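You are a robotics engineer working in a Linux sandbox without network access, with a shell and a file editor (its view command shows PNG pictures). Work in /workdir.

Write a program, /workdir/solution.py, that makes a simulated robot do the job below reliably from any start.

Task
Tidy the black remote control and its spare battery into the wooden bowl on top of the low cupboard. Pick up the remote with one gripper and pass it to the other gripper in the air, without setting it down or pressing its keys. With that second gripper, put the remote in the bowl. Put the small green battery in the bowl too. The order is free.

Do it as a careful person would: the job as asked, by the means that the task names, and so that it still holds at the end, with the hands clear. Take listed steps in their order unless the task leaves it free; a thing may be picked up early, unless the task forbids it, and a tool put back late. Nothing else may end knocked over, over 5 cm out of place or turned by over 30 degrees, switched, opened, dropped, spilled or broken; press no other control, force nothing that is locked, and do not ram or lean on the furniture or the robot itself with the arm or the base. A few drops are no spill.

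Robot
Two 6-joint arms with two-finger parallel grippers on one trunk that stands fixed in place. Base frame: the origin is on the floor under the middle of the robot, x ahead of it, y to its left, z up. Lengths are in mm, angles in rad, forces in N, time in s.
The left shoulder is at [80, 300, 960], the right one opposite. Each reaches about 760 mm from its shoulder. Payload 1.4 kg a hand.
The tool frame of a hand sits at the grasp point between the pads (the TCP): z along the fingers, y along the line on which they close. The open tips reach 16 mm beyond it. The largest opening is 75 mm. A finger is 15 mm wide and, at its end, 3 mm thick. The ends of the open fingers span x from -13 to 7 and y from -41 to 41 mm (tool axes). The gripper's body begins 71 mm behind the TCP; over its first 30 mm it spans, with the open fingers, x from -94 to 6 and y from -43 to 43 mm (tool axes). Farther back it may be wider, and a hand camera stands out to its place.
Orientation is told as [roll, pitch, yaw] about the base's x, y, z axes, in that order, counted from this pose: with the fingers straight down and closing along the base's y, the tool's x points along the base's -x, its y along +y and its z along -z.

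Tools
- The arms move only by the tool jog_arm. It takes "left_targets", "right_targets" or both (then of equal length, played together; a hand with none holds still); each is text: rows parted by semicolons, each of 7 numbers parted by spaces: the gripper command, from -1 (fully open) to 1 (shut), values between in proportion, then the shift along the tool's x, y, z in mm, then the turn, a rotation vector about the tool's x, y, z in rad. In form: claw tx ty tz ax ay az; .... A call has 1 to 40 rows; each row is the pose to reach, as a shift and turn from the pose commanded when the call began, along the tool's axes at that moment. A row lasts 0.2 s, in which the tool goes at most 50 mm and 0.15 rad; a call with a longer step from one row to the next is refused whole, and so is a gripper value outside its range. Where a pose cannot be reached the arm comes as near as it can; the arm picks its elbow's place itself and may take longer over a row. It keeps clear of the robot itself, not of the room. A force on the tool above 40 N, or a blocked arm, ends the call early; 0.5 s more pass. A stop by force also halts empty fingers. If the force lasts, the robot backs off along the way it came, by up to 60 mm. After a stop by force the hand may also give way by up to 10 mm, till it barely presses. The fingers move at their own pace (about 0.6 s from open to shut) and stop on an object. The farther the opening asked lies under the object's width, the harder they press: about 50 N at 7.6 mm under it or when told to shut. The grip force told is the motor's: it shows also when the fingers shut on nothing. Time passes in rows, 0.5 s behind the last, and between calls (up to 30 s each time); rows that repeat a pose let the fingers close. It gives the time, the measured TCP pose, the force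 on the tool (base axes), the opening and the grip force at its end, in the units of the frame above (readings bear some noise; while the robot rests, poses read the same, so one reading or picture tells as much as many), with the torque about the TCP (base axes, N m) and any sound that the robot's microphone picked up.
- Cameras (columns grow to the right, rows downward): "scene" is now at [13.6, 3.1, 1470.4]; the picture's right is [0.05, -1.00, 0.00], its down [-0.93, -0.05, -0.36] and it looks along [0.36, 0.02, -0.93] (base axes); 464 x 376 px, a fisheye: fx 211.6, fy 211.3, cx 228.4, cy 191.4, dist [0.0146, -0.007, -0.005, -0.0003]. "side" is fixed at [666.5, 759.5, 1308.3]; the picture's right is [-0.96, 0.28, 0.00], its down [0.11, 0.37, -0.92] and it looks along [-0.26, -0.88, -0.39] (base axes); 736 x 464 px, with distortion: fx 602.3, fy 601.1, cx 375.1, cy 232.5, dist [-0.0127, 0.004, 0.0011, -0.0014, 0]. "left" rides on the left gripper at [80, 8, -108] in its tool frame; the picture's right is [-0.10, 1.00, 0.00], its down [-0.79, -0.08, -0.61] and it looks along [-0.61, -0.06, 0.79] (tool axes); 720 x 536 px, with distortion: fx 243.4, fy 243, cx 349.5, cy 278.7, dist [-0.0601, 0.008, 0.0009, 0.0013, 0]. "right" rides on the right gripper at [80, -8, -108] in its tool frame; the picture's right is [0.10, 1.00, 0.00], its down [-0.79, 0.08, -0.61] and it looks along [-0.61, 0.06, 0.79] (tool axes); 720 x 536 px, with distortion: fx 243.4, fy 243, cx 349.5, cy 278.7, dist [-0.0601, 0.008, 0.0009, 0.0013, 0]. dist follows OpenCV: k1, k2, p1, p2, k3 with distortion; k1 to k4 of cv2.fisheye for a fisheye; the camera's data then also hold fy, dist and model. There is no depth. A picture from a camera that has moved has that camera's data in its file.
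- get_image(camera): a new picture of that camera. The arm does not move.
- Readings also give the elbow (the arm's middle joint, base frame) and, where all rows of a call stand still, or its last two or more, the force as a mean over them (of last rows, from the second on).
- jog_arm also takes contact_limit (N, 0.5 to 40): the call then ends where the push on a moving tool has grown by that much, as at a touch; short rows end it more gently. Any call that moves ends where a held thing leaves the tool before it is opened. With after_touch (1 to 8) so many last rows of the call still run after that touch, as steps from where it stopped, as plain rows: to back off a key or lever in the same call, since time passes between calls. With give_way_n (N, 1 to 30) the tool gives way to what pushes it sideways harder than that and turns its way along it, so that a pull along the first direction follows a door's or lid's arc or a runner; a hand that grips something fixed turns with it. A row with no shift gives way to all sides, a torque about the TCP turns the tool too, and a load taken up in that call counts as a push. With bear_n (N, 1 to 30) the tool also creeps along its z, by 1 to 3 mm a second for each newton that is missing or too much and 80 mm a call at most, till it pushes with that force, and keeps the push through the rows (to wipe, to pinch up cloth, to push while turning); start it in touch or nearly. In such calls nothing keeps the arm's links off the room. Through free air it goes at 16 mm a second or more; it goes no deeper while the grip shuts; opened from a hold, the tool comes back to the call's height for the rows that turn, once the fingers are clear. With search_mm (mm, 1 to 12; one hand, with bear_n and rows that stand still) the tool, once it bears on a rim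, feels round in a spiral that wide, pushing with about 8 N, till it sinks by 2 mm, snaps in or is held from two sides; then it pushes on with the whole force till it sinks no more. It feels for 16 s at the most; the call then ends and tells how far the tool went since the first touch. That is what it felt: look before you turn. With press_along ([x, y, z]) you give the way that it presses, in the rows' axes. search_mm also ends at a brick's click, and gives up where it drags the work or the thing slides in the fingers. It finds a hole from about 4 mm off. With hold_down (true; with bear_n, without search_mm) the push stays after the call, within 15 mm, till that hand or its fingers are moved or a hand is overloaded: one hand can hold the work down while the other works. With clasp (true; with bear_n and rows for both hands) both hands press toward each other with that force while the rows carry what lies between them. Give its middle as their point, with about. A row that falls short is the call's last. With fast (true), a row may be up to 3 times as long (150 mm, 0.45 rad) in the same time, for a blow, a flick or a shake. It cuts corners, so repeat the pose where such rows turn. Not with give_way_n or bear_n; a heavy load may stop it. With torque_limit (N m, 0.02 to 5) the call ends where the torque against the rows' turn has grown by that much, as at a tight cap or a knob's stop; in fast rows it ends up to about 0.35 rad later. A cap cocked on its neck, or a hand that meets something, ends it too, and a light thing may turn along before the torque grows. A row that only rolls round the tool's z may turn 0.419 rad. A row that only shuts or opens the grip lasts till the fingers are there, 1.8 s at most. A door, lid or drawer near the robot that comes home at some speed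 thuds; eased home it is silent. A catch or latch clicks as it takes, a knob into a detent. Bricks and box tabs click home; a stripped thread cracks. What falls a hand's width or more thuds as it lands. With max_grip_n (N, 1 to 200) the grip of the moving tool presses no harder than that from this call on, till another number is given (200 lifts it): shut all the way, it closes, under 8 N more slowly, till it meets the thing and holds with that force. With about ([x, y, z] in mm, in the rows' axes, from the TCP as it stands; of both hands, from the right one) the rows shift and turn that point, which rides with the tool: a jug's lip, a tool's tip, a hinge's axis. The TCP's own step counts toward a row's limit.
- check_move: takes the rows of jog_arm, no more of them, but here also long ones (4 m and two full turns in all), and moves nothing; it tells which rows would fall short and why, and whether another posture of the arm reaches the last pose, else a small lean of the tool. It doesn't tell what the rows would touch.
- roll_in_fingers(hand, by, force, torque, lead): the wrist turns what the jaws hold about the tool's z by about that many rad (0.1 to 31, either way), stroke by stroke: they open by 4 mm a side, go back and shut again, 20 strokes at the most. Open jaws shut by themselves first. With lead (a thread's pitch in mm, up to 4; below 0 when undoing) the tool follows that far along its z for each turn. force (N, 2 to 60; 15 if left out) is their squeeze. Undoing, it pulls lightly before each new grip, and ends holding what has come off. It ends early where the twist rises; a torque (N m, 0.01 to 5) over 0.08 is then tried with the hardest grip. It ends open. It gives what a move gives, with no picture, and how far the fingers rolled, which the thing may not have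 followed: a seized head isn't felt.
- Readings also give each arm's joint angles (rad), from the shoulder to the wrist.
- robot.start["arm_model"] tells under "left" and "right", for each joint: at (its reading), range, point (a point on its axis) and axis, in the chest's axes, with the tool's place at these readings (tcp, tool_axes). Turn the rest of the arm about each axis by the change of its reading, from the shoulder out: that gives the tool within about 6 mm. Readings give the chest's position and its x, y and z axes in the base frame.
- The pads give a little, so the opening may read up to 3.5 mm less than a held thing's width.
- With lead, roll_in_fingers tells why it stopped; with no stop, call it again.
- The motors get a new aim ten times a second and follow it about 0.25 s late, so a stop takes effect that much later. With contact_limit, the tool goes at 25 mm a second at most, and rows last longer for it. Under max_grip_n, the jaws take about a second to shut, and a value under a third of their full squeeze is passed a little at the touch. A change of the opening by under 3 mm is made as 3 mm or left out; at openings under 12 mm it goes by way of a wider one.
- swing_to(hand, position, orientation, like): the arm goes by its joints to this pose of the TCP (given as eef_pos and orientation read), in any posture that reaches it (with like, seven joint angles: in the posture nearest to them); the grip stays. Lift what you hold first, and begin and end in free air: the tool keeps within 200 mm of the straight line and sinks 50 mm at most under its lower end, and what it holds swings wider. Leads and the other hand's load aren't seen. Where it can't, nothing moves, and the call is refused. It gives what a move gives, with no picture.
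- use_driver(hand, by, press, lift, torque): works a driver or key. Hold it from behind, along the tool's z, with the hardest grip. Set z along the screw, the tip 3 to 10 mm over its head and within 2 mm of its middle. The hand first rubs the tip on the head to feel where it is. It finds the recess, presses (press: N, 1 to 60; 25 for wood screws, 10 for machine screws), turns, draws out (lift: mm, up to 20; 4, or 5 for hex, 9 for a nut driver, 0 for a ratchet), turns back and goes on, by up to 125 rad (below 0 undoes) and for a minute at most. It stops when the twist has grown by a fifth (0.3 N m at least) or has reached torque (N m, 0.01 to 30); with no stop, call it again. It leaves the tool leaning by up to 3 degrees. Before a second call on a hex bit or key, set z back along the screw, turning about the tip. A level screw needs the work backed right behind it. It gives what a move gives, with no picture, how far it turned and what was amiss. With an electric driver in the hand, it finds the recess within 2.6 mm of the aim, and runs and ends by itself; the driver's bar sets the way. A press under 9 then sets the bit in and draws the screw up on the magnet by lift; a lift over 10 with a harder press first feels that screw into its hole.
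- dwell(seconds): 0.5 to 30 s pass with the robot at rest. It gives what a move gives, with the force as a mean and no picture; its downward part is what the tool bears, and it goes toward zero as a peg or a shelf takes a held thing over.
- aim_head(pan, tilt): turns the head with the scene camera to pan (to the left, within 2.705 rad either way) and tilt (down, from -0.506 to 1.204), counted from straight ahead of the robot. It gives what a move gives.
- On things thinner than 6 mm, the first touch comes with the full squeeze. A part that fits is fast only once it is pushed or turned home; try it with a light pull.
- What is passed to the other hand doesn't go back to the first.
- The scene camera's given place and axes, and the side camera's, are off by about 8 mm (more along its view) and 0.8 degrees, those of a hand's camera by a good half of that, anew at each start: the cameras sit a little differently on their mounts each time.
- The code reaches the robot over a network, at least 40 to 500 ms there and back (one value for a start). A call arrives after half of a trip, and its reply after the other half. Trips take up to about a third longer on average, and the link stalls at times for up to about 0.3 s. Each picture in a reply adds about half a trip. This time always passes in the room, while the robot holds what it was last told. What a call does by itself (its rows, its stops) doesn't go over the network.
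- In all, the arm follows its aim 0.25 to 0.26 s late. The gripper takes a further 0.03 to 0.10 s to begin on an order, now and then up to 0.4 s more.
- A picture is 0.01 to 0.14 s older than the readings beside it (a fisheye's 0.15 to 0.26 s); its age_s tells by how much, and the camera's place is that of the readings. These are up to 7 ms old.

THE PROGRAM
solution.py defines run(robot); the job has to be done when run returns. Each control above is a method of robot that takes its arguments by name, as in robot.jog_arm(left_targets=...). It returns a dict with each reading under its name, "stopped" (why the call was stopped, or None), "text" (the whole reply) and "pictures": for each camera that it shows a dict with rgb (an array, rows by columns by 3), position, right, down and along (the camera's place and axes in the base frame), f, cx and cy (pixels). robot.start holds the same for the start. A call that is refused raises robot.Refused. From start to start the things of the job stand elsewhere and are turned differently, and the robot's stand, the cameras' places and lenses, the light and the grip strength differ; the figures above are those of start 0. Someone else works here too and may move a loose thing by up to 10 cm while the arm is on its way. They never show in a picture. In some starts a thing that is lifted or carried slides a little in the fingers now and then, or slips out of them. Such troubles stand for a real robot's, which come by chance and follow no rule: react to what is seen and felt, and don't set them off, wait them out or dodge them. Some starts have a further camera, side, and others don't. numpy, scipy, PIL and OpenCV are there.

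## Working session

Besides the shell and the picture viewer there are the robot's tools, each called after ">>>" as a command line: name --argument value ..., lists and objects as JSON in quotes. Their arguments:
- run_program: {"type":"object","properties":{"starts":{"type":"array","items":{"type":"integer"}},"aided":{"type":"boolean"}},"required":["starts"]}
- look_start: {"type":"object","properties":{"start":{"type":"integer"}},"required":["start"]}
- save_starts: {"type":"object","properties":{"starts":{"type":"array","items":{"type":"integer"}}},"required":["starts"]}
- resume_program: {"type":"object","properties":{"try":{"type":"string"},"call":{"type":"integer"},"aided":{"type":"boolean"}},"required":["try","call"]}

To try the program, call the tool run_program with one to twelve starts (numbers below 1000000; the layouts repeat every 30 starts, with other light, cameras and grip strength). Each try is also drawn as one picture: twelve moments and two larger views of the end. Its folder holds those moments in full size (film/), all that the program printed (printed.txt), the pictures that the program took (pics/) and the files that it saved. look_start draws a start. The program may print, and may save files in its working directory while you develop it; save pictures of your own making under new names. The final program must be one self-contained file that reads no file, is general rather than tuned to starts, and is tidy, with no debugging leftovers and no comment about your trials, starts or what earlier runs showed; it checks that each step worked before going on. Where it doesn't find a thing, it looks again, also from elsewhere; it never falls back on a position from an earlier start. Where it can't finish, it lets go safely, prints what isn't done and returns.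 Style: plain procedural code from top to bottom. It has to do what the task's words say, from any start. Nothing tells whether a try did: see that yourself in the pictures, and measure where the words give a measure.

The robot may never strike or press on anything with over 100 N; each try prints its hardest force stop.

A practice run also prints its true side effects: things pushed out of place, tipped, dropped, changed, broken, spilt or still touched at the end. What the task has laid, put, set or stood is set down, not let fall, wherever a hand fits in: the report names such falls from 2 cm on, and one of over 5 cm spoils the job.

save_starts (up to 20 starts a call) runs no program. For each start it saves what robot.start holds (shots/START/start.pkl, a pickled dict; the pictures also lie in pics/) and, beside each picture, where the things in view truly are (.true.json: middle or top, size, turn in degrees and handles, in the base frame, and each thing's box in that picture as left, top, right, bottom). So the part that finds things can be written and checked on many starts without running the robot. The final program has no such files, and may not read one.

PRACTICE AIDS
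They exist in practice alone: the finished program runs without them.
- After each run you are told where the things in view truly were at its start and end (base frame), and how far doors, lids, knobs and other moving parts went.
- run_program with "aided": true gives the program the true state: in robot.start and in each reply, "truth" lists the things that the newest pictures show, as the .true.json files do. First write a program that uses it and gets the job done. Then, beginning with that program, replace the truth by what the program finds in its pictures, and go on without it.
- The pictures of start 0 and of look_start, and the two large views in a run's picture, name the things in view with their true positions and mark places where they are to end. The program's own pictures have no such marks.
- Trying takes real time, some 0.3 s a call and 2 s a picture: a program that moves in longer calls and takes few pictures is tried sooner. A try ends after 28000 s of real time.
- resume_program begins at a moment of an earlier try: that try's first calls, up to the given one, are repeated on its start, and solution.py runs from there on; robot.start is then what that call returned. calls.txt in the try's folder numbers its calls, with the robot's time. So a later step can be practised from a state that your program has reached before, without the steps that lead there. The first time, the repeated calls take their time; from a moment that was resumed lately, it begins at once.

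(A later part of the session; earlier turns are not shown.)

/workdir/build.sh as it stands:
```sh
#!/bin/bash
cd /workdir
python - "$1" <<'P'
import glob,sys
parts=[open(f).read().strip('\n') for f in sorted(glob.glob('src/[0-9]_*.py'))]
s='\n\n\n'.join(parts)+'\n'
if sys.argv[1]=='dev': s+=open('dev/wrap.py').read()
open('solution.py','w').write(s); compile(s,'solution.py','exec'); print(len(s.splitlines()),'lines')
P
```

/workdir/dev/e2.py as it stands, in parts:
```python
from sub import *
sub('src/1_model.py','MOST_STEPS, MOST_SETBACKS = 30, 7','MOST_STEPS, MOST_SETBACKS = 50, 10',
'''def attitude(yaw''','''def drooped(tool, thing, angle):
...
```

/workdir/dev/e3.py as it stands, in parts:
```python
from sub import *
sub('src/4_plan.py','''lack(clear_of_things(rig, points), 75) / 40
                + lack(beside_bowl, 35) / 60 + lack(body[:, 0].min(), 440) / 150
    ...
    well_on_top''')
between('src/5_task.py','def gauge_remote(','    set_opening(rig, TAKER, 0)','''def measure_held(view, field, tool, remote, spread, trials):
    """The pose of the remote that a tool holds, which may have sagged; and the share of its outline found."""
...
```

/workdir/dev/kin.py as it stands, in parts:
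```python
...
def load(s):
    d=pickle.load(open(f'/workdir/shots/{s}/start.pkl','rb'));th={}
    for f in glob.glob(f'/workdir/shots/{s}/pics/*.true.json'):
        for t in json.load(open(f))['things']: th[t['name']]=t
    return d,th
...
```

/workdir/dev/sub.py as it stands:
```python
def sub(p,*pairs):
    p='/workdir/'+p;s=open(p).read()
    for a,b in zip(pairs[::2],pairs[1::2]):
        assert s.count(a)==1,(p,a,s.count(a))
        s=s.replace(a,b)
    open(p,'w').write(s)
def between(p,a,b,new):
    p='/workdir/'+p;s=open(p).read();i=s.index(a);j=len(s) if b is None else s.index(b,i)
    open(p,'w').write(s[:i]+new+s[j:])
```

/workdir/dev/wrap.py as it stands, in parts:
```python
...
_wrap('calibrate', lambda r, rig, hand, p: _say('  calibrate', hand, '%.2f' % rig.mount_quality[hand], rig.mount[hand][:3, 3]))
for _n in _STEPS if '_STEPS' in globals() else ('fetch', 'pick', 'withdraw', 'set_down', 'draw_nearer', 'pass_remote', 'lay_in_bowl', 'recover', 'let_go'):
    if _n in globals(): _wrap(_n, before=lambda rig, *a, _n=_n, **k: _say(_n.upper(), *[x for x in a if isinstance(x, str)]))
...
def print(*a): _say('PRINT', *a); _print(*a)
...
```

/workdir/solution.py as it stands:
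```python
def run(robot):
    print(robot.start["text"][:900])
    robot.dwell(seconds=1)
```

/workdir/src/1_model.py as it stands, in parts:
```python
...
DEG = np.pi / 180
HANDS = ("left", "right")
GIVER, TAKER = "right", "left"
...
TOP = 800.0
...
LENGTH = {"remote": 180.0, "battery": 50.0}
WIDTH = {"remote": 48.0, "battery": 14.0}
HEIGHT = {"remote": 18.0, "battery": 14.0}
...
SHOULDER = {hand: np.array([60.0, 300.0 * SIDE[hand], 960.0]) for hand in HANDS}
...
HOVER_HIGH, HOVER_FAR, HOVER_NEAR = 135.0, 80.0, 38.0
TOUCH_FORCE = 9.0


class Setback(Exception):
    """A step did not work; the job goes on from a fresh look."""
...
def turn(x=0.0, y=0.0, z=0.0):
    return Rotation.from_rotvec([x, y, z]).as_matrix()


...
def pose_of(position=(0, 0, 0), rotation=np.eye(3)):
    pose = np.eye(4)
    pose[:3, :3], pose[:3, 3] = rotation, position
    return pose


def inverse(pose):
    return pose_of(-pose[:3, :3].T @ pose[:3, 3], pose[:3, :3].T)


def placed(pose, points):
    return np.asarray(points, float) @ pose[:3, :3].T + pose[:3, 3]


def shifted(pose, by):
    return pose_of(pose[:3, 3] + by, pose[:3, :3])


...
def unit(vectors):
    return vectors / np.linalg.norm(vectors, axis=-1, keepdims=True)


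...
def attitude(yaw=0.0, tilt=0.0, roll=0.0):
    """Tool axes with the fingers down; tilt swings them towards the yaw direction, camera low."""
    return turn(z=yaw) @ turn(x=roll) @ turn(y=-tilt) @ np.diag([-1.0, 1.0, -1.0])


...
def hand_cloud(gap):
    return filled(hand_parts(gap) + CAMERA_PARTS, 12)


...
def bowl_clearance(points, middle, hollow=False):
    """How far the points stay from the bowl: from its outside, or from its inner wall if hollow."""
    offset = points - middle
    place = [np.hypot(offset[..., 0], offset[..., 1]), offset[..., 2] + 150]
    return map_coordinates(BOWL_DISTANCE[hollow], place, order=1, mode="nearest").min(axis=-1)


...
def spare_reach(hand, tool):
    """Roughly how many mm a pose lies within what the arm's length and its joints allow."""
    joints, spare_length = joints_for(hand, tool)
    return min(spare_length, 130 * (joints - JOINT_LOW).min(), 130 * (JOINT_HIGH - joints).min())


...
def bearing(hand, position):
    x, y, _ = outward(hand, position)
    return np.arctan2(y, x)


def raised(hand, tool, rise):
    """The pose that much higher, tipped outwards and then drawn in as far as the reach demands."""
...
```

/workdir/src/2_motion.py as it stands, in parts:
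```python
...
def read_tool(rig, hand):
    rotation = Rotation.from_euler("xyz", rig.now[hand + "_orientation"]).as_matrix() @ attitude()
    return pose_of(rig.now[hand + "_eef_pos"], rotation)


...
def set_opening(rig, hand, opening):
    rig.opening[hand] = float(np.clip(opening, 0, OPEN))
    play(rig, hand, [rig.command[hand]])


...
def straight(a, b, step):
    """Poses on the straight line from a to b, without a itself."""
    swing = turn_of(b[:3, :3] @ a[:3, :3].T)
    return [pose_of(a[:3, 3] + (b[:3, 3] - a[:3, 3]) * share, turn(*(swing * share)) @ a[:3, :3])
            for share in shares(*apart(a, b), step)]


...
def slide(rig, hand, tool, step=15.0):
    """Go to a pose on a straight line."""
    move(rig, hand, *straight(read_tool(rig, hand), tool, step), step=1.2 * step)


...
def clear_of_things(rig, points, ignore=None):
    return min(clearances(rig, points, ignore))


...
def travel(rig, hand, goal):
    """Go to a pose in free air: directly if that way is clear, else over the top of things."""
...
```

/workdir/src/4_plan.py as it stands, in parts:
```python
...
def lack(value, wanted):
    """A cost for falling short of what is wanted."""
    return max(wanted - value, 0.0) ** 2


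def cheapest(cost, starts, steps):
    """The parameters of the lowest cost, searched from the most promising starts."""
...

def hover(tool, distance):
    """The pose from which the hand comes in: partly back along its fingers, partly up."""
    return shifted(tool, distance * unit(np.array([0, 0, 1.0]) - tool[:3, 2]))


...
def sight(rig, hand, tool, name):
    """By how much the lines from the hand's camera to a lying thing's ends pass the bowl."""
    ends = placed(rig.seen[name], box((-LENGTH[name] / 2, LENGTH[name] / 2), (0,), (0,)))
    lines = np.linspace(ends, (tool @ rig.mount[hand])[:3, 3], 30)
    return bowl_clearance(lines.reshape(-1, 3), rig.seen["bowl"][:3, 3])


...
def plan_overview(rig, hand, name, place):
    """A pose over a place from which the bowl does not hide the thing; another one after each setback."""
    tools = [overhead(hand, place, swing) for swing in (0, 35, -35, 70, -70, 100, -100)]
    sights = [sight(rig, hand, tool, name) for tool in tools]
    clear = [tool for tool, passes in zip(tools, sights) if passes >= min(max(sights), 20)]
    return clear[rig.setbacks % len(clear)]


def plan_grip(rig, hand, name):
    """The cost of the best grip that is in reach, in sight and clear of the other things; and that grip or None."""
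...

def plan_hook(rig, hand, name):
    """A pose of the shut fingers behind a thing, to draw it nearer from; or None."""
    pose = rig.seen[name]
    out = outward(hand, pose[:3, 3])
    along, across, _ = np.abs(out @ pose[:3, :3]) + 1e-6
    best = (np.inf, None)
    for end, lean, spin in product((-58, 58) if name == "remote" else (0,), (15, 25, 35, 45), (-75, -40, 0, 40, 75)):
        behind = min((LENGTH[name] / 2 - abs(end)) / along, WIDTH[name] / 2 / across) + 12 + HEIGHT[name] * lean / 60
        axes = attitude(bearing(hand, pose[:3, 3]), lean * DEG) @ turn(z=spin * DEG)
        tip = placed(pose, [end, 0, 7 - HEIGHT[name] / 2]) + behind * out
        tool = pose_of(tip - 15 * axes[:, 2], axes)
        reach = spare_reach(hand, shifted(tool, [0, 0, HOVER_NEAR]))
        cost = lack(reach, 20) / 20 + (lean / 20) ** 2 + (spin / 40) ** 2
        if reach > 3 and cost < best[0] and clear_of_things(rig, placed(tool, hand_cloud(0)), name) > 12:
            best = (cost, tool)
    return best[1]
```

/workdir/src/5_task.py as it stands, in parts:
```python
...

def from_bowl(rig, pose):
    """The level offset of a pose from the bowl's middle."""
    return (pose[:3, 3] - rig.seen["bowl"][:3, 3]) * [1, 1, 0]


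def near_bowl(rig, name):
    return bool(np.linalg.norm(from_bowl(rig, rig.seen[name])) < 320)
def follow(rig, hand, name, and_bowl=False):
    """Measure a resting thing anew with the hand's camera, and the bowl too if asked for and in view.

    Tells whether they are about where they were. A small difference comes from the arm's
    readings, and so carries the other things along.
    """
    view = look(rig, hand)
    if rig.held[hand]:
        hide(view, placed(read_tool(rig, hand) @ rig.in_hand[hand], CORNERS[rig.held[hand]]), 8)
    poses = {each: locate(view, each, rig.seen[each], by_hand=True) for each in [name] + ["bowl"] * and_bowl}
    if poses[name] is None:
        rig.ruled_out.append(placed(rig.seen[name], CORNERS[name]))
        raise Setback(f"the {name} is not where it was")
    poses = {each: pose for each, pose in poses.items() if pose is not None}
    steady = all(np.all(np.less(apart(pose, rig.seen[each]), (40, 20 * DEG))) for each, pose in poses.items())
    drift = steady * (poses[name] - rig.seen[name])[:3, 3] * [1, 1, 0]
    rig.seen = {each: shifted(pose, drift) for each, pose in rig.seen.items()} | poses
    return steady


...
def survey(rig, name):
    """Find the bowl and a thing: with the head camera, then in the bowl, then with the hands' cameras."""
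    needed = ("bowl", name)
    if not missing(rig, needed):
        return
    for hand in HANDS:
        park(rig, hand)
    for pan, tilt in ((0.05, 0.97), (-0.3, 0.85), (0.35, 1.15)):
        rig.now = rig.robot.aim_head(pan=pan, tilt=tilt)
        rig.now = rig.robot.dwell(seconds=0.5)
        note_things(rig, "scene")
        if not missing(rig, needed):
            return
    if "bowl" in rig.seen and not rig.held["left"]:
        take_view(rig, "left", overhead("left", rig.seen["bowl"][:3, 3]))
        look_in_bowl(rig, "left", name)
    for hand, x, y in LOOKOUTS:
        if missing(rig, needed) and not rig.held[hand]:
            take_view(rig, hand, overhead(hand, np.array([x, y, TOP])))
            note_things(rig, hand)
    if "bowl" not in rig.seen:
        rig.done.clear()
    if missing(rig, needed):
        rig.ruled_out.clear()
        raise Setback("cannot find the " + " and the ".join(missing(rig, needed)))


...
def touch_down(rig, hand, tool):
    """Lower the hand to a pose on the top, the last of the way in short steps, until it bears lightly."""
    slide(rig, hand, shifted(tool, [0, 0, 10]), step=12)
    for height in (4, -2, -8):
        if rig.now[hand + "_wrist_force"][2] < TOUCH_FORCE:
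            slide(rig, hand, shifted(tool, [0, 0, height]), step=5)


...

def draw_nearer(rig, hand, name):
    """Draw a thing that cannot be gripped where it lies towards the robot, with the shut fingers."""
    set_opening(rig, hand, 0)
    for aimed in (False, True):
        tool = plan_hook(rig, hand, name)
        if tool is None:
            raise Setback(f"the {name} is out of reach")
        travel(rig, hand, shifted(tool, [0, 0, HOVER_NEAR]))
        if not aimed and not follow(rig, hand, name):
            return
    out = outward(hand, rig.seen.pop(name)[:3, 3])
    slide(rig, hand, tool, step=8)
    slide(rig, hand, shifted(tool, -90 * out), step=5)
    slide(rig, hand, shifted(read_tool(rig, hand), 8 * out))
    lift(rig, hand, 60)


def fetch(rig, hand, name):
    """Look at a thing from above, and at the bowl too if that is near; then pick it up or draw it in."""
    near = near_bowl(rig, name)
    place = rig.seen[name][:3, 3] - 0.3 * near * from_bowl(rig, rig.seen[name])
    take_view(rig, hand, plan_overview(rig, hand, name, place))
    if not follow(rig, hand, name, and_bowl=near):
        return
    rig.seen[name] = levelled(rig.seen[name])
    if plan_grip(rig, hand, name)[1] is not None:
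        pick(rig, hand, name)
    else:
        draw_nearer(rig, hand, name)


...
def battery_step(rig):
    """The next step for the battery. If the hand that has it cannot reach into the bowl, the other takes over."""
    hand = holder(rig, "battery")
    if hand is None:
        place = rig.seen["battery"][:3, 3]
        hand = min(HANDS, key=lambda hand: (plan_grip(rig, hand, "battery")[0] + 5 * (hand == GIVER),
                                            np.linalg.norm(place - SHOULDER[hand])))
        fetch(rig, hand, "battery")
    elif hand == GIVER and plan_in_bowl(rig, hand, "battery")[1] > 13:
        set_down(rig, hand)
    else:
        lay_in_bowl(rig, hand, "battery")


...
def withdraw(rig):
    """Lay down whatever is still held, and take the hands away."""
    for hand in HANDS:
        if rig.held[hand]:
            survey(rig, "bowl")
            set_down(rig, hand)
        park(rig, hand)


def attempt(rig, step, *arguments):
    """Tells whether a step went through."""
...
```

```bash
cd /workdir/dev; cp -r ../src ../src_021; python - <<'P'
from sub import *
between('src/4_plan.py','def plan_hook(',None,'''def sweep_options(rig, hand, name):
    """Ways to push a lying thing into the open and into reach: the cost, the spot to push at, and the direction."""
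    pose, options = rig.seen[name], []
    for heading, end in product(range(0, 360, 30), (-58, 58) if name == "remote" else (0,)):
        way = turn(z=heading * DEG)[:, 0]
        along, across, _ = way @ pose[:3, :3] + 1e-6
        start = placed(pose, [end, 0, -HEIGHT[name] / 2])
        to_edge = min((LENGTH[name] / 2 + end * np.sign(along)) / abs(along), WIDTH[name] / 2 / abs(across))
        goal = start + SWEEP * way
        if min(430, start[0]) <= goal[0] <= max(660, start[0]):
            cost = (lack(np.linalg.norm((goal - rig.seen["bowl"][:3, 3])[:2]), 190) / 200
                    + lack(500, np.linalg.norm((goal - SHOULDER[hand])[:2])) / 300)
            options.append((cost, start - to_edge * way, way))
    return options


def plan_sweep(rig, hand, name):
    """The cost of the best sweep with the shut fingers; and their first and last pose in the thing's axes."""
    pose, cloud = rig.seen[name], hand_cloud(0)
    x, y, _ = rig.seen["bowl"][:3, 3] - pose[:3, 3]
    leans = product((bearing(hand, pose[:3, 3]), np.arctan2(y, x)), range(15, 56, 10), (-90, -45, 0, 45, 90))
    best = (np.inf, None, None)
    for (cost, touch, way), (yaw, lean, spin) in product(sweep_options(rig, hand, name), leans):
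        cost += (lean / 25) ** 2 + (spin / 60) ** 2
        if cost >= best[0]:
            continue
        axes = attitude(yaw, lean * DEG) @ turn(z=spin * DEG)
        first = pose_of(touch - (12 + HEIGHT[name] * lean / 60) * way - axes @ [2, 0, 15] + [0, 0, 3], axes)
        last = shifted(first, (SWEEP + 20) * way)
        reach = min(spare_reach(hand, tool) for tool in (hover(first, HOVER_NEAR), first, last))
        if reach < 3 or placed(first, cloud[cloud[:, 2] < -50])[:, 2].min() < TOP + 12:
            continue
        room = min(clear_of_things(rig, placed(tool, cloud), name) for tool in straight(first, last, 25) + [first])
        view = sight(rig, hand, hover(first, HOVER_NEAR), name)
        cost += lack(reach, 20) / 20 + lack(room, 30) / 30 + lack(view, 15) / 30
        if room > 8 and view > 0 and cost < best[0]:
            best = (cost, inverse(pose) @ first, inverse(pose) @ last)
    return best
''')
sub('src/1_model.py','''TOUCH_FORCE = 9.0
''','''TOUCH_FORCE, SWEEP = 9.0, 90.0
''')
between('src/5_task.py','def draw_nearer(','def fetch(','''def sweep(rig, hand, name):
    """Push a thing that cannot be gripped as it lies, with the shut fingers. Breaks off if things have moved."""
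    _, first, last = plan_sweep(rig, hand, name)
    if first is None:
        raise Setback(f"the {name} is out of reach")
    set_opening(rig, hand, 0)
    travel(rig, hand, raised(hand, hover(rig.seen[name] @ first, HOVER_HIGH), 0))
    slide(rig, hand, hover(rig.seen[name] @ first, HOVER_NEAR))
    if follow(rig, hand, name):
        first, last = rig.seen.pop(name) @ [first, last]
        touch_down(rig, hand, first)
        stroke = (last - first)[:3, 3]
        slide(rig, hand, shifted(read_tool(rig, hand), stroke + [0, 0, 2]), step=5)
        slide(rig, hand, shifted(read_tool(rig, hand), -8 * unit(stroke)))
    slide(rig, hand, raised(hand, hover(read_tool(rig, hand), HOVER_FAR), 0))


''')
sub('src/5_task.py','''then pick it up or draw it in."""''','''then pick it up or sweep it free."""''',
'        draw_nearer(rig, hand, name)','        sweep(rig, hand, name)',
'''        place = rig.seen["battery"][:3, 3]
        hand = min(HANDS, key=lambda hand: (plan_grip(rig, hand, "battery")[0] + 5 * (hand == GIVER),
                                            np.linalg.norm(place - SHOULDER[hand])))
        fetch(rig, hand, "battery")
''','''        costs = {hand: plan_grip(rig, hand, "battery")[0] + 5 * (hand == GIVER) for hand in HANDS}
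        if min(costs.values()) == np.inf:
            costs = {hand: plan_sweep(rig, hand, "battery")[0] for hand in HANDS}
        fetch(rig, min(costs, key=costs.get), "battery")
''','''    needed = ("bowl", name)
''','''    needed = sorted({"bowl", name})
''','''            survey(rig, "bowl")
''','''            attempt(rig, survey, "bowl")
''')
s=open('wrap.py').read().replace("'draw_nearer'","'sweep'");open('wrap.py','w').write(s)
P
cat > t73.py <<'P'
from lib import *
from multiprocessing import Pool
LAY=pickle.load(open('lay.pkl','rb'))
MOUNT={'left':pose_of([80,8,-108]),'right':pose_of([80,-8,-108])}
def job(a):
    dist,k=a; r=np.random.default_rng(k); L=LAY[k%30]
    while True:
        a=r.uniform(0,7); b=L['battery'][:3,3]*[1,1,0]+[dist*np.cos(a),dist*np.sin(a),910]
        if np.linalg.norm(b-L['bowl'][:3,3])<max(105,np.linalg.norm((L['bowl']-L['battery'])[:2,3])-dist+25): break
    rig=SimpleNamespace(seen=dict(L,bowl=pose_of(b)),in_hand={},now={},mount=MOUNT,setbacks=0)
    g=any(plan_grip(rig,h,'battery')[1] is not None for h in HANDS)
    t=time.time(); s=[plan_sweep(rig,h,'battery') for h in HANDS]; t=time.time()-t
    i=int(s[1][0]<s[0][0]); end=np.nan; room=np.nan
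    if s[i][1] is not None:
        first,last=L['battery']@[s[i][1],s[i][2]]; end=np.linalg.norm((L['battery'][:3,3]+90*unit((last-first)[:3,3])-b)[:2])
        room=min(bowl_clearance(placed(T,hand_cloud(0)),b) for T in straight(first,last,10)+straight(first,raised(HANDS[i],hover(first,135),0),10)+straight(last,raised(HANDS[i],hover(last,80),0),10))
    place=rig.seen['battery'][:3,3]-0.3*from_bowl(rig,rig.seen['battery'])
    v=sight(rig,HANDS[i],plan_overview(rig,HANDS[i],'battery',place),'battery')
    return [g,s[0][1] is not None,s[1][1] is not None,g or s[i][1] is not None,i,end,room,t,v]
for dist in (80,90,100,110,120,130):
    R=np.array(Pool(2).map(job,[(dist,k) for k in range(30)]),float); print(dist,'grip,left,right,any,rightchosen',R[:,:5].sum(0),'end',np.nanpercentile(R[:,5],[0,50]),'room',np.nanpercentile(R[:,6],[0,50]),'t %.1f'%R[:,7].max(),'overview sight',np.percentile(R[:,8],[0,20,50]))
P
python t73.py
```

```text
80 grip,left,right,any,rightchosen [ 0.  1. 11. 11. 11.] end [114.  131.5] room [ 7.2 12.2] t 0.6 overview sight [-33.8 -19.3  -5.8]
90 grip,left,right,any,rightchosen [ 0.  1. 13. 13. 12.] end [115.  148.9] room [ 6.  12.6] t 0.6 overview sight [-26.7  -8.5   3.7]
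100 grip,left,right,any,rightchosen [ 0.  1. 16. 16. 15.] end [ 88.2 165. ] room [ 5.8 15.2] t 0.6 overview sight [-19.4   0.1  14.5]
110 grip,left,right,any,rightchosen [ 5.  1. 16. 18. 15.] end [ 94.1 179.8] room [14.4 22.4] t 0.6 overview sight [-10.6   8.6  21.4]
120 grip,left,right,any,rightchosen [24.  2. 19. 25. 18.] end [102.1 185.3] room [ 7.8 27.3] t 0.6 overview sight [-19.1  15.   27.8]
130 grip,left,right,any,rightchosen [28.  3. 23. 29. 23.] end [ 77.9 185.6] room [ 7.3 26. ] t 0.6 overview sight [-12.   24.3  36.5]
```

```bash
cd /workdir/dev; cat > t74.py <<'P'
from lib import *
from multiprocessing import Pool
LAY=pickle.load(open('lay.pkl','rb'))
MOUNT={'left':pose_of([80,8,-108]),'right':pose_of([80,-8,-108])}
r=np.random.default_rng(0); cases=[]
while len(cases)<40:
    L=LAY[r.integers(30)]; a=r.uniform(0,2*np.pi); b=L['bowl'][:3,3]+r.uniform(55,100)*np.array([np.cos(a),np.sin(a),0])
    if np.linalg.norm((b-L['battery'][:3,3])[:2])<128: cases.append((L,b))
def job(c):
    L,b=c
    rig=SimpleNamespace(seen=dict(L,bowl=pose_of(b)),in_hand={},now={},mount=MOUNT,setbacks=0)
    d=from_bowl(rig,L['battery'])
    g=[plan_grip(rig,h,'battery')[1] is not None for h in HANDS]
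    s=[plan_sweep(rig,h,'battery') for h in HANDS]
    i=int(s[1][0]<s[0][0]); end=np.nan
    if s[i][1] is not None:
        first,last=L['battery']@[s[i][1],s[i][2]]; end=np.linalg.norm((L['battery'][:3,3]+90*unit((last-first)[:3,3])-b)[:2])
    place=rig.seen['battery'][:3,3]-0.3*from_bowl(rig,rig.seen['battery'])
    v=[sight(rig,h,plan_overview(rig,h,'battery',place),'battery') for h in HANDS]
    return [np.linalg.norm(d),np.degrees(np.arctan2(d[1],d[0])),*L['battery'][:2,3],*g,min(s[0][0],99),min(s[1][0],99),end,*v]
R=np.array(Pool(2).map(job,cases),float); print('r ang x y gripL gripR sweepL sweepR end sightL sightR'); print(R[np.argsort(R[:,0])].round().astype(int).clip(-999))
P
python t74.py 2>/dev/null
```

```text
r ang x y gripL gripR sweepL sweepR end sightL sightR
[[  67 -111  435   60    0    0   99   99 -999  -14   -8]
 [  79  -75  421  104    0    0   99   99 -999    1    7]
 [  83  -95  421  104    0    0   99   75  117   11   16]
 [  87  -84  435   60    0    0   99   55  132    5   15]
 [  87  -61  435   60    0    0   99   99 -999    4   17]
 [  87  -71  421  104    0    0   99   99 -999    6   12]
 [  89 -138  415   40    0    0   99   23  139    0    2]
 [  90  -90  435   60    0    0   99   33  156    8   15]
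 [  93 -138  415   40    0    0   99   19  142    4    5]
 [  94  -83  435   60    0    0   99   31  165   11   21]
 [  97 -103  383   75    0    0   99   18  174   16   20]
 [ 100  -59  468  -94    0    0   99   99 -999  -12   15]
 [ 100  -86  606   13    0    0   99   99 -999    7   20]
 [ 100 -108  435   60    0    0   99   13  174   15   20]
 [ 102 -107  421  104    0    0   99   33  150   23   30]
 [ 103  -98  415   40    0    0   99   13  160   11   16]
 [ 104  -76  532   12    0    0   99   99 -999   14   24]
 [ 105  -74  421  104    0    0   99   23  194   22   23]
 [ 105 -151  415   40    0    0   10   10  168   15   16]
 [ 105  -98  532   12    0    0   99   18  147   15   23]
 [ 107 -122  415   40    0    0   99    9  169   14   16]
 [ 109 -120  435   60    0    0   99    9  173   20   23]
 [ 112  -72  421  104    0    1   99   19  201   27   28]
 [ 112  -53  468  -94    0    0   99   99 -999   -4   25]
 [ 114 -115  383   75    1    0   99    7  181   24   29]
 [ 114  -49  542  102    0    0   99   99 -999   18   29]
 [ 115  -88  606   13    0    0   99   86  102   20   26]
 [ 115  -83  542  102    0    0   99   34  137   23   27]
 [ 115  -63  468  -94    0    0   99   99 -999    3   27]
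 [ 116 -102  532   12    0    0   99    9  189   21   27]
 [ 118 -105  415   40    0    1   99    7  192   24   24]
 [ 118  -75  560  -36    0    1   99   99 -999   32   29]
 [ 119 -124  421  104    1    1   54    8  200   27   41]
 [ 119  -67  606   13    0    1   99   99 -999   22   20]
 [ 121  -83  497    7    0    1   99   19  210   24   30]
 [ 122 -108  383   75    1    1   99    7  194   31   37]
 [ 124 -108  532   12    1    1   99    7  175   29   35]
 [ 127  -82  560  -36    0    1   99   27  145   31   39]
 [ 127  -72  468  -94    0    1   99   99 -999   18   30]
 [ 128 -102  497    7    1    1   99    9  215   31   46]]
```

```bash
cd /workdir/dev; python - <<'P'
from sub import *
between('src/4_plan.py','def sweep_options(',None,'''def plan_sweep(rig, hand, name):
    """How the shut fingers can push a thing into the open and into reach.

    Gives the cost and, in the thing's axes, the tool's first and last pose; or None for these.
    """
    pose, cloud = rig.seen[name], hand_cloud(0)
    nearer_end = 58 * np.sign(placed(inverse(pose), SHOULDER[hand])[0]) * (name == "remote")
    start = placed(pose, [nearer_end, 0, 3 - HEIGHT[name] / 2])

    def sweep_for(heading, length, yaw, lean, spin):
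        way, axes = turn(z=heading * DEG)[:, 0], attitude(yaw * DEG, lean * DEG) @ turn(z=spin * DEG)
        along, across, _ = way @ pose[:3, :3] + 1e-6
        to_edge = min((LENGTH[name] / 2 + nearer_end * np.sign(along)) / abs(along), WIDTH[name] / 2 / abs(across))
        behind = 12 + HEIGHT[name] * abs(lean) / 60
        first = pose_of(start - (to_edge + behind) * way - axes @ [2, 0, 15], axes)
        last = shifted(first, (behind + length) * way)
        return SimpleNamespace(
            first=first, last=last, goal=pose_of(start + length * way),
            reach=min(spare_reach(hand, tool) for tool in (hover(first, HOVER_NEAR), first, last)),
            room=clear_of_things(rig, np.vstack([placed(tool, cloud) for tool in np.linspace(first, last, 4)]), name),
            above=placed(first, cloud[cloud[:, 2] < -50])[:, 2].min() - TOP)

    def cost(values):
        _, length, _, lean, spin = values
        sweep = sweep_for(*values)
        x, y, _ = sweep.goal[:3, 3]
        return (lack(np.linalg.norm(from_bowl(rig, sweep.goal)), 180) / 150
                + lack(500, np.linalg.norm([x, y] - SHOULDER[hand][:2])) / 600
                + lack(x, min(430, start[0])) + lack(max(660, start[0]), x) + lack(length, 45) + lack(100, length)
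                + lack(sweep.reach, 18) / 10 + lack(sweep.room, 25) / 10 + lack(sweep.above, 20) / 4
                + lack(sight(rig, hand, hover(sweep.first, HOVER_NEAR), name), 12) / 10
                + (lean / 30) ** 2 + (spin / 80) ** 2)

    yaws = bearing(hand, start) / DEG + np.array([-70, -35, 0, 35, 70])
    values = cheapest(cost, product(range(0, 360, 30), (70,), yaws, (25, 45), (-60, 0, 60)), (20, 20, 20, 8, 25))
    sweep = sweep_for(*values)
    if min(sweep.reach, sweep.room - 4, sweep.above - 6) < 3:
        return np.inf, None, None
    return cost(values), inverse(pose) @ sweep.first, inverse(pose) @ sweep.last
''')
sub('src/1_model.py','''TOUCH_FORCE, SWEEP = 9.0, 90.0
''','''TOUCH_FORCE = 9.0
''')
sub('src/5_task.py','''def from_bowl(rig, pose):
    """The level offset of a pose from the bowl's middle."""
    return (pose[:3, 3] - rig.seen["bowl"][:3, 3]) * [1, 1, 0]


''','')
sub('src/4_plan.py','''def hover(tool''','''def from_bowl(rig, pose):
    """The level offset of a pose from the bowl's middle."""
    return (pose[:3, 3] - rig.seen["bowl"][:3, 3]) * [1, 1, 0]


def hover(tool''')
s=open('t74.py').read()
s=s.replace("+90*unit((last-first)[:3,3])-b)[:2])","+(last-first)[:3,3]-21*unit((last-first)[:3,3])-b)[:2]); T=first; ex=[np.linalg.norm((last-first)[:3,3]),np.degrees(np.arccos(-T[2,2])),min(bowl_clearance(placed(T,hand_cloud(0)),b) for T in straight(first,last,10)+straight(first,raised(HANDS[i],hover(first,135),0),10)+straight(last,raised(HANDS[i],hover(last,80),0),10)),sight(rig,HANDS[i],hover(first,38),'battery'),t]").replace("end=np.nan","end=np.nan; ex=[0]*5").replace("end,*v]","end,*v,*ex]").replace("s=[plan_sweep(rig,h,'battery') for h in HANDS]","t=time.time(); s=[plan_sweep(rig,h,'battery') for h in HANDS]; t=time.time()-t").replace("sightR'","sightR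 len lean room sight t'")
open('t74.py','w').write(s)
P
python t74.py 2>/dev/null
```

```text
r ang x y gripL gripR sweepL sweepR end sightL sightR len lean room sight t
[[  67 -111  435   60    0    0   99   99 -999  -14   -8    0    0    0    0    0]
 [  79  -75  421  104    0    0   99   56  148    1    7  125   54    9   15    2]
 [  83  -95  421  104    0    0   37   38  148   11   16  125   55   10   21    2]
 [  87  -84  435   60    0    0   99   30  154    5   15  125   53   15   19    2]
 [  87  -61  435   60    0    0   99   37  159    4   17  124   54   13   24    2]
 [  87  -71  421  104    0    0   49   39  158    6   12  125   53   14   19    2]
 [  89 -138  415   40    0    0   16   14  152    0    2  124   52   18   11    2]
 [  90  -90  435   60    0    0   40   23  156    8   15  124   53   17   19    2]
 [  93 -138  415   40    0    0   11   10  157    4    5  124   52   20   13    2]
 [  94  -83  435   60    0    0   36   20  163   11   21  124   52   18   24    2]
 [  97 -103  383   75    0    0    8    8  166   16   20  124   52   21   27    2]
 [ 100  -59  468  -94    0    0   99   11  166  -12   15  122   52   22   22    2]
 [ 100  -86  606   13    0    0   99   24  141    7   20  124   53   19   24    2]
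 [ 100 -108  435   60    0    0   10    8  173   15   20  124   52   20   23    2]
 [ 102 -107  421  104    0    0    5   10  169   23   30  124   52   22   30    2]
 [ 103  -98  415   40    0    0   10    5  177   11   16  124   52   22   22    2]
 [ 104  -76  532   12    0    0   99   10  157   14   24  123   49   20   26    2]
 [ 105  -74  421  104    0    0    7   19  170   22   23  125   54   20   32    2]
 [ 105 -151  415   40    0    0    4    4  177   15   16  124   51   24   22    2]
 [ 105  -98  532   12    0    0   39    6  166   15   23  123   49   22   28    2]
 [ 107 -122  415   40    0    0    5    4  179   14   16  124   51   24   23    2]
 [ 109 -120  435   60    0    0    5    4  183   20   23  124   51   24   27    2]
 [ 112  -72  421  104    0    1    4   15  179   27   28  124   53   24   36    2]
 [ 112  -53  468  -94    0    0   99    6  174   -4   25  102   52   24   33    2]
 [ 114 -115  383   75    1    0    3    3  179   24   29  123   46   26   30    2]
 [ 114  -49  542  102    0    0   99   99 -999   18   29    0    0    0    0    0]
 [ 115  -88  606   13    0    0   68   11  156   20   26  124   49   23   35    2]
 [ 115  -83  542  102    0    0   16    6  178   23   27  124   51   25   30    2]
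 [ 115  -63  468  -94    0    0   99    4  180    3   27   99   51   24   33    2]
 [ 116 -102  532   12    0    0   17    3  178   21   27  122   45   25   35    2]
 [ 118 -105  415   40    0    1    4    3  181   24   24  114   45   27   31    2]
 [ 118  -75  560  -36    0    1   99    3  181   32   29  124   52   26   47    2]
 [ 119 -124  421  104    1    1    3    4  179   27   41  122   42   25   37    2]
 [ 119  -67  606   13    0    1   99   25  134   22   20  124   50   18   42    2]
 [ 121  -83  497    7    0    1   20    3  180   24   30  107   45   27   39    2]
 [ 122 -108  383   75    1    1    3    3  178   31   37  121   40   25   37    2]
 [ 124 -108  532   12    1    1    6    2  178   29   35  121   38   25   39    2]
 [ 127  -82  560  -36    0    1   64    3  180   31   39  123   45   25   56    2]
 [ 127  -72  468  -94    0    1   99    3  179   18   30   91   43   28   40    2]
 [ 128 -102  497    7    1    1    4    3  179   31   46   94   41   28   50    2]]
```

```bash
cd /workdir/dev; python - <<'P'
from sub import *
sub('src/5_task.py','''        rig.ruled_out.append(placed(rig.seen[name], CORNERS[name]))
        raise Setback(f"the {name} is not where it was")
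''','''        raise Setback(f"the {name} is not where it was")
''','''    if not follow(rig, hand, name, and_bowl=near):
        return
    rig.seen[name] = levelled''','''    try:
        if not follow(rig, hand, name, and_bowl=near):
            return
    except Setback:
        rig.ruled_out.append(placed(rig.seen[name], CORNERS[name]))
        raise
    rig.seen[name] = levelled''')
P
cd ..; ./build.sh dev
```

```text
1346 lines
```

>>> resume_program --try "021_start1007" --call 399 --aided true

```text
start 1007: the program ran to its end; ended at 841 s after 145 calls; force stops 0; side effects: none; picture: runs/025_start1007/film.png
truly, at the start (base frame, mm): remote control middle [521.0, -279.0, 809.0], turned -166.0 degrees; wooden salad bowl middle [520.0, 211.0, 855.0], turned -89.0 degrees; rechargeable battery middle [497.0, 7.0, 807.0], turned -126.0 degrees; remote control volume up key middle [521.0, -277.0, 820.0], slid to -0.0 (shut 0.0, open 2.0); remote control volume down key middle [513.0, -244.0, 820.0], slid to -0.0 (shut 0.0, open 2.0); remote control channel key middle [529.0, -310.0, 820.0], slid to -0.0 (shut 0.0, open 2.0); remote control power key middle [537.0, -343.0, 820.0], slid to -0.0 (shut 0.0, open 2.0); left games cupboard drawer middle [493.0, 325.0, 671.0], slid to 0.0 (shut 0.0, open 300.0); right games cupboard drawer middle [493.0, -125.0, 671.0], slid to 0.0 (shut 0.0, open 300.0); slate coaster middle [594.0, 398.0, 809.0], turned -93.0 degrees; slate coaster middle [593.0, 401.0, 803.0], turned -90.0 degrees; film disc middle [646.0, 511.0, 801.0], turned -180.0 degrees
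truly, at the end (base frame, mm): remote control middle [490.0, 126.0, 882.0], turned 52.0 degrees; wooden salad bowl middle [492.0, 124.0, 855.0], turned -82.0 degrees; rechargeable battery middle [486.0, 130.0, 815.0], turned 40.0 degrees; remote control power key middle [440.0, 166.0, 902.0], slid to -0.0 (shut 0.0, open 2.0); remote control channel key middle [466.0, 145.0, 897.0], slid to -0.0 (shut 0.0, open 2.0); slate coaster middle [594.0, 398.0, 809.0], turned -93.0 degrees; slate coaster middle [593.0, 401.0, 803.0], turned -90.0 degrees; remote control volume up key middle [492.0, 124.0, 893.0], slid to -0.0 (shut 0.0, open 2.0); left games cupboard drawer middle [493.0, 325.0, 671.0], slid to 0.0 (shut 0.0, open 300.0); remote control volume down key middle [519.0, 103.0, 889.0], slid to -0.0 (shut 0.0, open 2.0); film disc middle [646.0, 511.0, 801.0], turned -180.0 degrees
truly, parts that move: remote control volume up key slides from 0 (shut) to 2 (open) mm: -0 at the start, -0 to -0 on the way, -0 at the end; remote control volume down key slides from 0 (shut) to 2 (open) mm: -0 at the start, -0 to -0 on the way, -0 at the end; remote control channel key slides from 0 (shut) to 2 (open) mm: -0 at the start, -0 to -0 on the way, -0 at the end; remote control power key slides from 0 (shut) to 2 (open) mm: -0 at the start, -0 to -0 on the way, -0 at the end; left games cupboard drawer slides from 0 (shut) to 300 (open) mm: 0 at the start, 0 to 0 on the way, 0 at the end; right games cupboard drawer slides from 0 (shut) to 300 (open) mm: 0 at the start, 0 to 0 on the way, 0 at the end; lounge blind slat 28 turns from -75 (shut) to 75 (open) degrees: -22 at the start, -22 to -22 on the way, -22 at the end; lounge blind slat 29 turns from -75 (shut) to 75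 (open) degrees: -22 at the start, -22 to -22 on the way, -22 at the end
Setback: the right hand missed the battery
The remote is in the bowl.
The battery is in the bowl.
```

```bash
cd /workdir; grep -v "open .* 75 \|calibrate" runs/025_start1007/trace.txt | awk '!(/measure/ && s==$1$4){print} {s=$1$4}' | cut -c1-135 | head -125
```

```text
#0 605s RECOVER
#1 607s     move left (308 400 990 y20 p-7.8 r-0.1) err [-0.9 -0.6 -0.3] 0.2deg F [ 0.4  0.7 -0.9] gap 74.9
#2 608s     move right (308 -399 995 y-20 p-7.7 r0.3) err [0.2 0.1 3.4] 0.1deg F [-2.7  2.3 -2.5] gap 74.9
#5 610s   measure bowl (495 114 909 y-0 p0.0 r-0.0) found 0.94 true [496, 115, 855] y0 t0
#5 610s   measure remote (520 -282 808 y104 p-0.0 r0.0) found 1.00 true [521, -279, 809] y-76 t0
#5 610s   measure battery (496 6 807 y145 p-0.0 r0.0) found 1.00 true [497, 7, 807] y-36 t0
#5 610s FETCH right battery
#8 618s     move right (439 -5 1002 y38 p-20.3 r0.0) err [-1.6 -0.1  1.6] 0.3deg F [-9.7 -7.8 -4.9] gap 74.9
#9 618s   measure battery (504 13 807 y145 p-0.0 r-0.0) found 1.00 true [497, 7, 807] y-36 t0
#9 618s   measure bowl (498 121 914 y-0 p-2.1 r0.9) found 0.93 true [496, 115, 855] y0 t0
#9 618s PICK right battery
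#10 620s     open right 27 gap 27.4 force 0.1 z 1002
#11 624s     move right (500 -32 946 y-27 p12.9 r30.6) err [ 0.2 -0.8 -0.9] 0.3deg F [-1.7 -0.1  1.8] gap 27.4
#12 624s   measure battery (499 12 808 y145 p0.0 r0.0) found 1.00 true [497, 7, 807] y-36 t0
#12 624s   measure bowl (494 119 912 y-0 p-2.1 r1.3) found 0.90 true [496, 115, 855] y0 t0
#13 626s     open right 27 gap 27.4 force 0.0 z 945
#14 627s     move right (497 -16 894 y-28 p12.8 r30.8) err [ 0.7  0.6 -0.3] 0.2deg F [3.1 0.  2.2] gap 27.4
#15 627s   measure battery (496 13 808 y145 p-0.0 r-0.0) found 1.00 true [497, 7, 807] y-36 t0
#16 629s     open right 27 gap 27.4 force 0.1 z 894
#17 630s     move right (501 -4 875 y-27 p12.9 r33.8) err [ 5.5 -0.4 21.6] 2.9deg F [-3.2 -4.2  6.8] gap 27.4
#18 630s   measure battery (495 13 807 y145 p-0.0 r-0.0) found 1.00 true [497, 7, 807] y-36 t0
#19 633s     move right (492 12 825 y-27 p13.8 r31.2) err [-3.2  4.2 -1.9] 1.0deg F [5.4 1.1 4.9] gap 27.0
#20 634s     move right (494 9 826 y-27 p13.7 r31.6) err [-1.6  1.8  4.8] 1.1deg F [4.5 1.9 1.4] gap 27.4
#21 635s     move right (492 11 825 y-27 p14.2 r32.0) err [-2.9  3.1  9.7] 1.8deg F [-5.7 -2.7  5.4] gap 27.0
#22 637s     move right (492 11 825 y-27 p14.4 r32.2) err [-2.8  3.3 15.6] 2.0deg F [-0.1 -2.3  7.2] gap 27.4
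#23 638s     open right 0 gap 0.0 force 41.0 z 818
#23 638s PRINT Setback: the right hand missed the battery
#23 638s RECOVER
#24 639s     move left (309 400 992 y20 p-8.6 r-0.2) err [ 0.1 -0.4  0.2] 0.5deg F [3.5 0.8 2. ] gap 74.9
#25 640s     open right 15 gap 14.8 force 0.1 z 823
#26 643s     move right (499 10 980 y-27 p12.9 r33.5) err [ 1.1 -2.4 -0.2] 0.7deg F [-13.5  -4.2  -3.9] gap 14.8
#27 647s     move right (307 -399 990 y-20 p-7.2 r0.0) err [-3.4  1.3 -0.1] 0.8deg F [ 6.  -0.8  2.6] gap 14.8
#30 649s   measure bowl (491 124 909 y-0 p0.0 r-0.0) found 1.00 true [492, 124, 855] y8 t0
#30 649s   measure remote (520 -282 808 y104 p-0.0 r0.0) found 1.00 true [521, -279, 809] y-76 t0
#39 662s     move left (425 149 1001 y-22 p-10.1 r-0.0) err [-1.1 -1.2  1.1] 0.2deg F [-9.8  4.3 -4.4] gap 74.9
#40 662s   measure bowl (492 118 916 y0 p-0.8 r-0.8) found 0.99 true [492, 124, 855] y8 t0
#40 662s   in_bowl battery False true [516, 36, 807] y145 t95
#42 666s     move left (380 367 999 y11 p-9.8 r0.4) err [-1.4  1.5 -1. ] 0.5deg F [ 5.1 -0.4  2.5] gap 74.9
#45 670s     move left (574 324 1002 y3 p-27.4 r-0.6) err [ 3.7 -2.5  2.3] 1.0deg F [-3.5  0.7 -0.9] gap 74.9
#48 674s     move left (535 86 996 y-24 p-27.5 r0.0) err [-0.8 -2.1 -3.8] 0.6deg F [-5.7  3.7 -3.6] gap 74.9
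#51 678s     move left (368 116 998 y-31 p-9.5 r0.0) err [-2.2  0.1 -1.5] 0.5deg F [-0.5  0.1 -0.3] gap 74.9
#53 682s     move left (309 401 990 y20 p-8.0 r-0.1) err [-0.7  1.2 -0.4] 0.1deg F [3.5 0.9 1.7] gap 74.9
#55 685s     move right (362 -266 999 y6 p-9.9 r0.1) err [ 1.2  1.  -0.8] 0.1deg F [-2.9 -1.3 -1.8] gap 74.9
#56 685s   measure battery (513 35 807 y149 p-0.0 r-0.0) found 1.00 true [516, 36, 807] y145 t95
#56 685s FETCH right battery
#58 692s     move right (488 -4 1003 y78 p-24.2 r-13.0) err [0.9 2.8 2.9] 0.8deg F [-11.5  -8.3  -5.9] gap 74.9
#59 692s   measure battery (522 45 809 y146 p-0.0 r-0.0) found 1.00 true [516, 36, 807] y145 t95
#59 692s   measure bowl (493 131 914 y-0 p-2.4 r1.0) found 0.82 true [492, 124, 855] y8 t0
#59 692s SWEEP right battery
#60 696s     open right 0 gap 0.0 force 38.8 z 1003
#61 698s     move right (545 -16 924 y15 p-26.5 r50.7) err [-1.8  0.1 -8.6] 1.0deg F [14.2  2.6  0.8] gap 0.0
#62 700s     move right (552 30 851 y15 p-27.9 r51.3) err [0.7 0.6 3.4] 0.5deg F [-14.6  -5.1   0.9] gap 0.0
#63 700s   measure battery (516 44 808 y147 p0.0 r0.0) found 0.99 true [516, 36, 807] y145 t95
#64 702s     move right (549 47 826 y16 p-28.1 r51.0) err [2.1 1.1 2.3] 0.6deg F [-7.2 -3.3  2.5] gap 0.0
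#65 704s     move right (547 45 816 y16 p-27.4 r51.0) err [ 0.  -0.4 -1.3] 0.1deg F [-5.3 -2.2  3. ] gap 0.0
#66 704s     move right (547 46 817 y16 p-27.5 r51.1) err [-0.4  0.6  5.1] 0.2deg F [-0.6 -0.9  3.2] gap 0.0
#67 706s     move right (547 46 816 y16 p-27.7 r52.7) err [-0.4  0.5 10.1] 1.7deg F [-9.9 -5.2  3.8] gap 0.0
#68 712s     move right (433 -4 818 y16 p-27.6 r53.0) err [ 0.2  1.7 -0.1] 0.3deg F [ 4.7  1.9 -2.2] gap 0.0
#69 712s     move right (442 0 820 y16 p-27.8 r53.0) err [1.2 0.8 2.4] 0.2deg F [-8.  -1.6  1.7] gap 0.0
#70 714s     move right (440 -39 888 y15 p-27.7 r53.0) err [ 0.8 -0.3 -2.2] 0.2deg F [-0.7  0.  -3.7] gap 0.0
#71 718s     move right (307 -399 990 y-20 p-7.6 r-0.2) err [-2.9  0.9 -0.2] 0.6deg F [ 4.8 -3.3  2.3] gap 0.0
#74 720s   measure battery (411 -7 807 y134 p-0.0 r0.0) found 1.00 true [412, -5, 807] y132 t157
#74 720s FETCH left battery
#76 726s     move left (363 33 1001 y-1 p-9.9 r0.0) err [-0.4 -1.4  0.8] 0.1deg F [ 1.6 -1.2  0.3] gap 74.9
#77 726s   measure battery (414 -17 808 y132 p0.0 r0.0) found 1.00 true [412, -5, 807] y132 t157
#77 726s   measure bowl (492 115 914 y0 p-0.6 r-1.4) found 0.99 true [492, 124, 855] y8 t0
#77 726s PICK left battery
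#78 728s     open left 38 gap 38.0 force 0.0 z 1001
#79 730s     move left (385 -28 952 y-38 p-14.5 r18.4) err [ 0.3 -1.3  1.5] 0.4deg F [-3.8  7.3 -1.9] gap 38.0
#80 730s   measure battery (410 -17 808 y132 p0.0 r0.0) found 1.00 true [412, -5, 807] y132 t157
#80 730s   measure bowl (490 115 910 y0 p-0.6 r-1.6) found 0.97 true [492, 124, 855] y8 t0
#81 733s     open left 31 gap 31.2 force 0.0 z 952
#82 734s     move left (398 -27 900 y-49 p-5.7 r18.1) err [ 2.7 -1.8  2.6] 0.9deg F [-7.1  9.1 -2.3] gap 31.2
#83 734s   measure battery (409 -15 808 y132 p-0.0 r-0.0) found 1.00 true [412, -5, 807] y132 t157
#84 736s     open left 31 gap 31.2 force 0.0 z 900
#85 738s     move left (400 -17 851 y-49 p-4.1 r18.2) err [-1.7  2.6 -4.4] 0.6deg F [-2.7  1.1 -1.4] gap 31.2
#86 738s   measure battery (408 -13 811 y132 p-0.0 r-0.0) found 1.00 true [412, -5, 807] y132 t157
#87 740s     move left (405 -13 831 y-49 p-4.6 r18.0) err [-0.6  2.1 -0.2] 0.2deg F [ 0.8 -0.8  1.9] gap 31.2
#88 741s     move left (407 -16 825 y-49 p-5.1 r18.1) err [ 1.3 -0.9 -0.5] 0.4deg F [ 0.7 -0.2  1.7] gap 31.2
#89 742s     move left (407 -16 824 y-49 p-5.1 r18.0) err [ 1.2 -0.9  4.7] 0.4deg F [ 1.9 -3.8  5.9] gap 30.8
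#90 743s     move left (407 -16 823 y-49 p-5.4 r18.2) err [ 1.  -0.9 10.1] 0.7deg F [ 1.4 -3.   7.7] gap 30.8
#91 744s     open left 0 gap 12.5 force 55.1 z 820
#92 746s     move left (397 -20 866 y-49 p-5.4 r18.1) err [-1.3 -0.  -3.2] 0.3deg F [ 0.  -0.6 -2.7] gap 12.5
#92 746s LAY_IN_BOWL left battery
#93 750s     move left (479 130 954 y-50 p-8.0 r0.4) err [-2.9  2.7 -2.9] 1.2deg F [-6.   1.1 -1.4] gap 12.5
#94 750s   measure bowl (492 120 913 y0 p-0.9 r-2.0) found 0.95 true [492, 124, 855] y8 t0
#95 752s     move left (488 125 953 y-50 p-10.3 r-0.9) err [ 1.2 -0.4 -0.1] 0.4deg F [ 1.6 -0.9 -0.1] gap 12.5
#96 754s     move left (486 126 834 y-50 p-9.7 r-0.7) err [-0.7  0.1 -0.7] 0.4deg F [-0.2 -0.3  2. ] gap 12.5
#96 754s LET_GO left
#97 755s     open left 30 gap 29.6 force 0.1 z 832
#98 758s     move left (485 126 965 y-50 p-11.6 r0.5) err [-0.4  0.  -5.6] 0.6deg F [13.5 -6.1  4.5] gap 29.6
#100 759s   measure bowl (493 119 915 y0 p-0.9 r-1.9) found 0.97 true [492, 124, 855] y8 t0
#100 759s   in_bowl battery True true [486, 130, 815] y130 t137
#100 759s WITHDRAW
#101 763s     move left (310 399 990 y20 p-8.1 r0.1) err [-0.5 -0.7  0.4] 0.2deg F [4.1 1.4 2. ] gap 74.9
#101 763s FETCH right remote
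#103 766s     move right (454 -279 1000 y3 p-9.7 r0.3) err [-0.3  1.4 -0.1] 0.4deg F [-9.5 -0.3 -4.8] gap 74.9
#104 766s   measure remote (527 -280 806 y105 p0.2 r5.0) found 1.00 true [521, -279, 809] y-76 t0
#104 766s PICK right remote
#106 771s     move right (502 -184 891 y-75 p-37.9 r0.4) err [0.4 0.7 2.1] 0.3deg F [-7.8 -4.1 -0.5] gap 74.9
#107 771s   measure remote (523 -285 804 y104 p0.0 r0.1) found 0.93 true [521, -279, 809] y-76 t0
#109 774s     move right (499 -204 841 y-75 p-38.0 r-1.4) err [-3.4 -1.9 -6.6] 1.0deg F [-9.5 -3.3  0.3] gap 74.9
#110 774s   measure remote (523 -285 806 y104 p0.1 r-0.1) found 0.99 true [521, -279, 809] y-76 t0
#111 775s     move right (504 -214 823 y-76 p-38.0 r0.1) err [-0.2 -0.8 -0.3] 0.2deg F [1.4 1.2 1.8] gap 74.9
#112 776s     move right (504 -213 818 y-76 p-38.1 r-0.0) err [-0.7  1.1  0. ] 0.2deg F [3.5 1.3 4.4] gap 74.9
#113 777s     move right (504 -214 818 y-76 p-38.4 r0.0) err [-0.4 -0.1  5.9] 0.3deg F [-0.1  0.9  6.1] gap 74.9
#114 778s     move right (504 -214 817 y-76 p-39.2 r0.1) err [-0.4 -0.6 11.1] 1.1deg F [2.9 3.1 7.4] gap 74.9
#115 780s     open right 0 gap 47.5 force 54.8 z 816
#116 782s     move right (499 -197 858 y-75 p-39.0 r-0.5) err [-1.7  0.7 -5.3] 0.8deg F [-0.1 -0.1 -2.9] gap 47.5
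#116 782s PASS_REMOTE
#118 794s     move right (438 -194 895 y95 p-36.7 r0.6) err [-0.9 -2.3 -5.5] 1.4deg F [0.8 0.1 1. ] gap 47.5
#120 800s     move left (426 -49 965 y-85 p-27.0 r0.0) err [ 2.  -2.5  0.7] 0.9deg F [-8.7  7.2 -4.8] gap 74.9
#121 800s   measure remote (429 -143 887 y-86 p-5.9 r-2.1) found 1.00 true [431, -130, 883] y94 t4
#121 800s PASS_REMOTE
#122 805s     move left (307 399 989 y20 p-7.4 r0.0) err [-3.2 -1.2 -0.9] 0.6deg F [5.1 0.9 3.7] gap 74.9
#123 806s     move right (447 -172 890 y100 p-41.6 r-1.8) err [ 0.7 -1.9 -3.7] 1.0deg F [-6.6  1.  -1.2] gap 47.5
#125 811s     move left (427 -50 970 y-83 p-26.4 r0.6) err [ 1.2 -2.8  2.5] 0.8deg F [-10.5   9.9  -4.5] gap 74.9
#126 811s   measure remote (434 -123 888 y-83 p-0.9 r-0.4) found 1.00 true [438, -110, 885] y98 t2
#127 814s     move left (426 -58 924 y-83 p-25.7 r-0.5) err [-0.5  1.1 -2.8] 0.2deg F [ 6.4 -3.6  2.3] gap 74.9
#128 814s   measure remote (433 -123 890 y-84 p-0.7 r-0.1) found 0.99 true [438, -110, 885] y98 t2
#129 815s     move left (425 -66 890 y-83 p-25.6 r-0.5) err [-1.5  0.9 -1.4] 0.4deg F [0.5 0.2 1.9] gap 74.9
#130 817s     open left 0 gap 47.5 force 54.6 z 886
#132 820s     move right (449 -192 944 y100 p-42.4 r-1.3) err [-0.4 -0.1 -3.4] 0.5deg F [-0.3  0.8 -1.5] gap 74.9
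#133 824s     move right (310 -400 990 y-20 p-8.1 r-0.2) err [-0.2  0.2 -0.4] 0.3deg F [ 3.3 -0.4  1.8] gap 74.9
#133 824s LAY_IN_BOWL left remote
```

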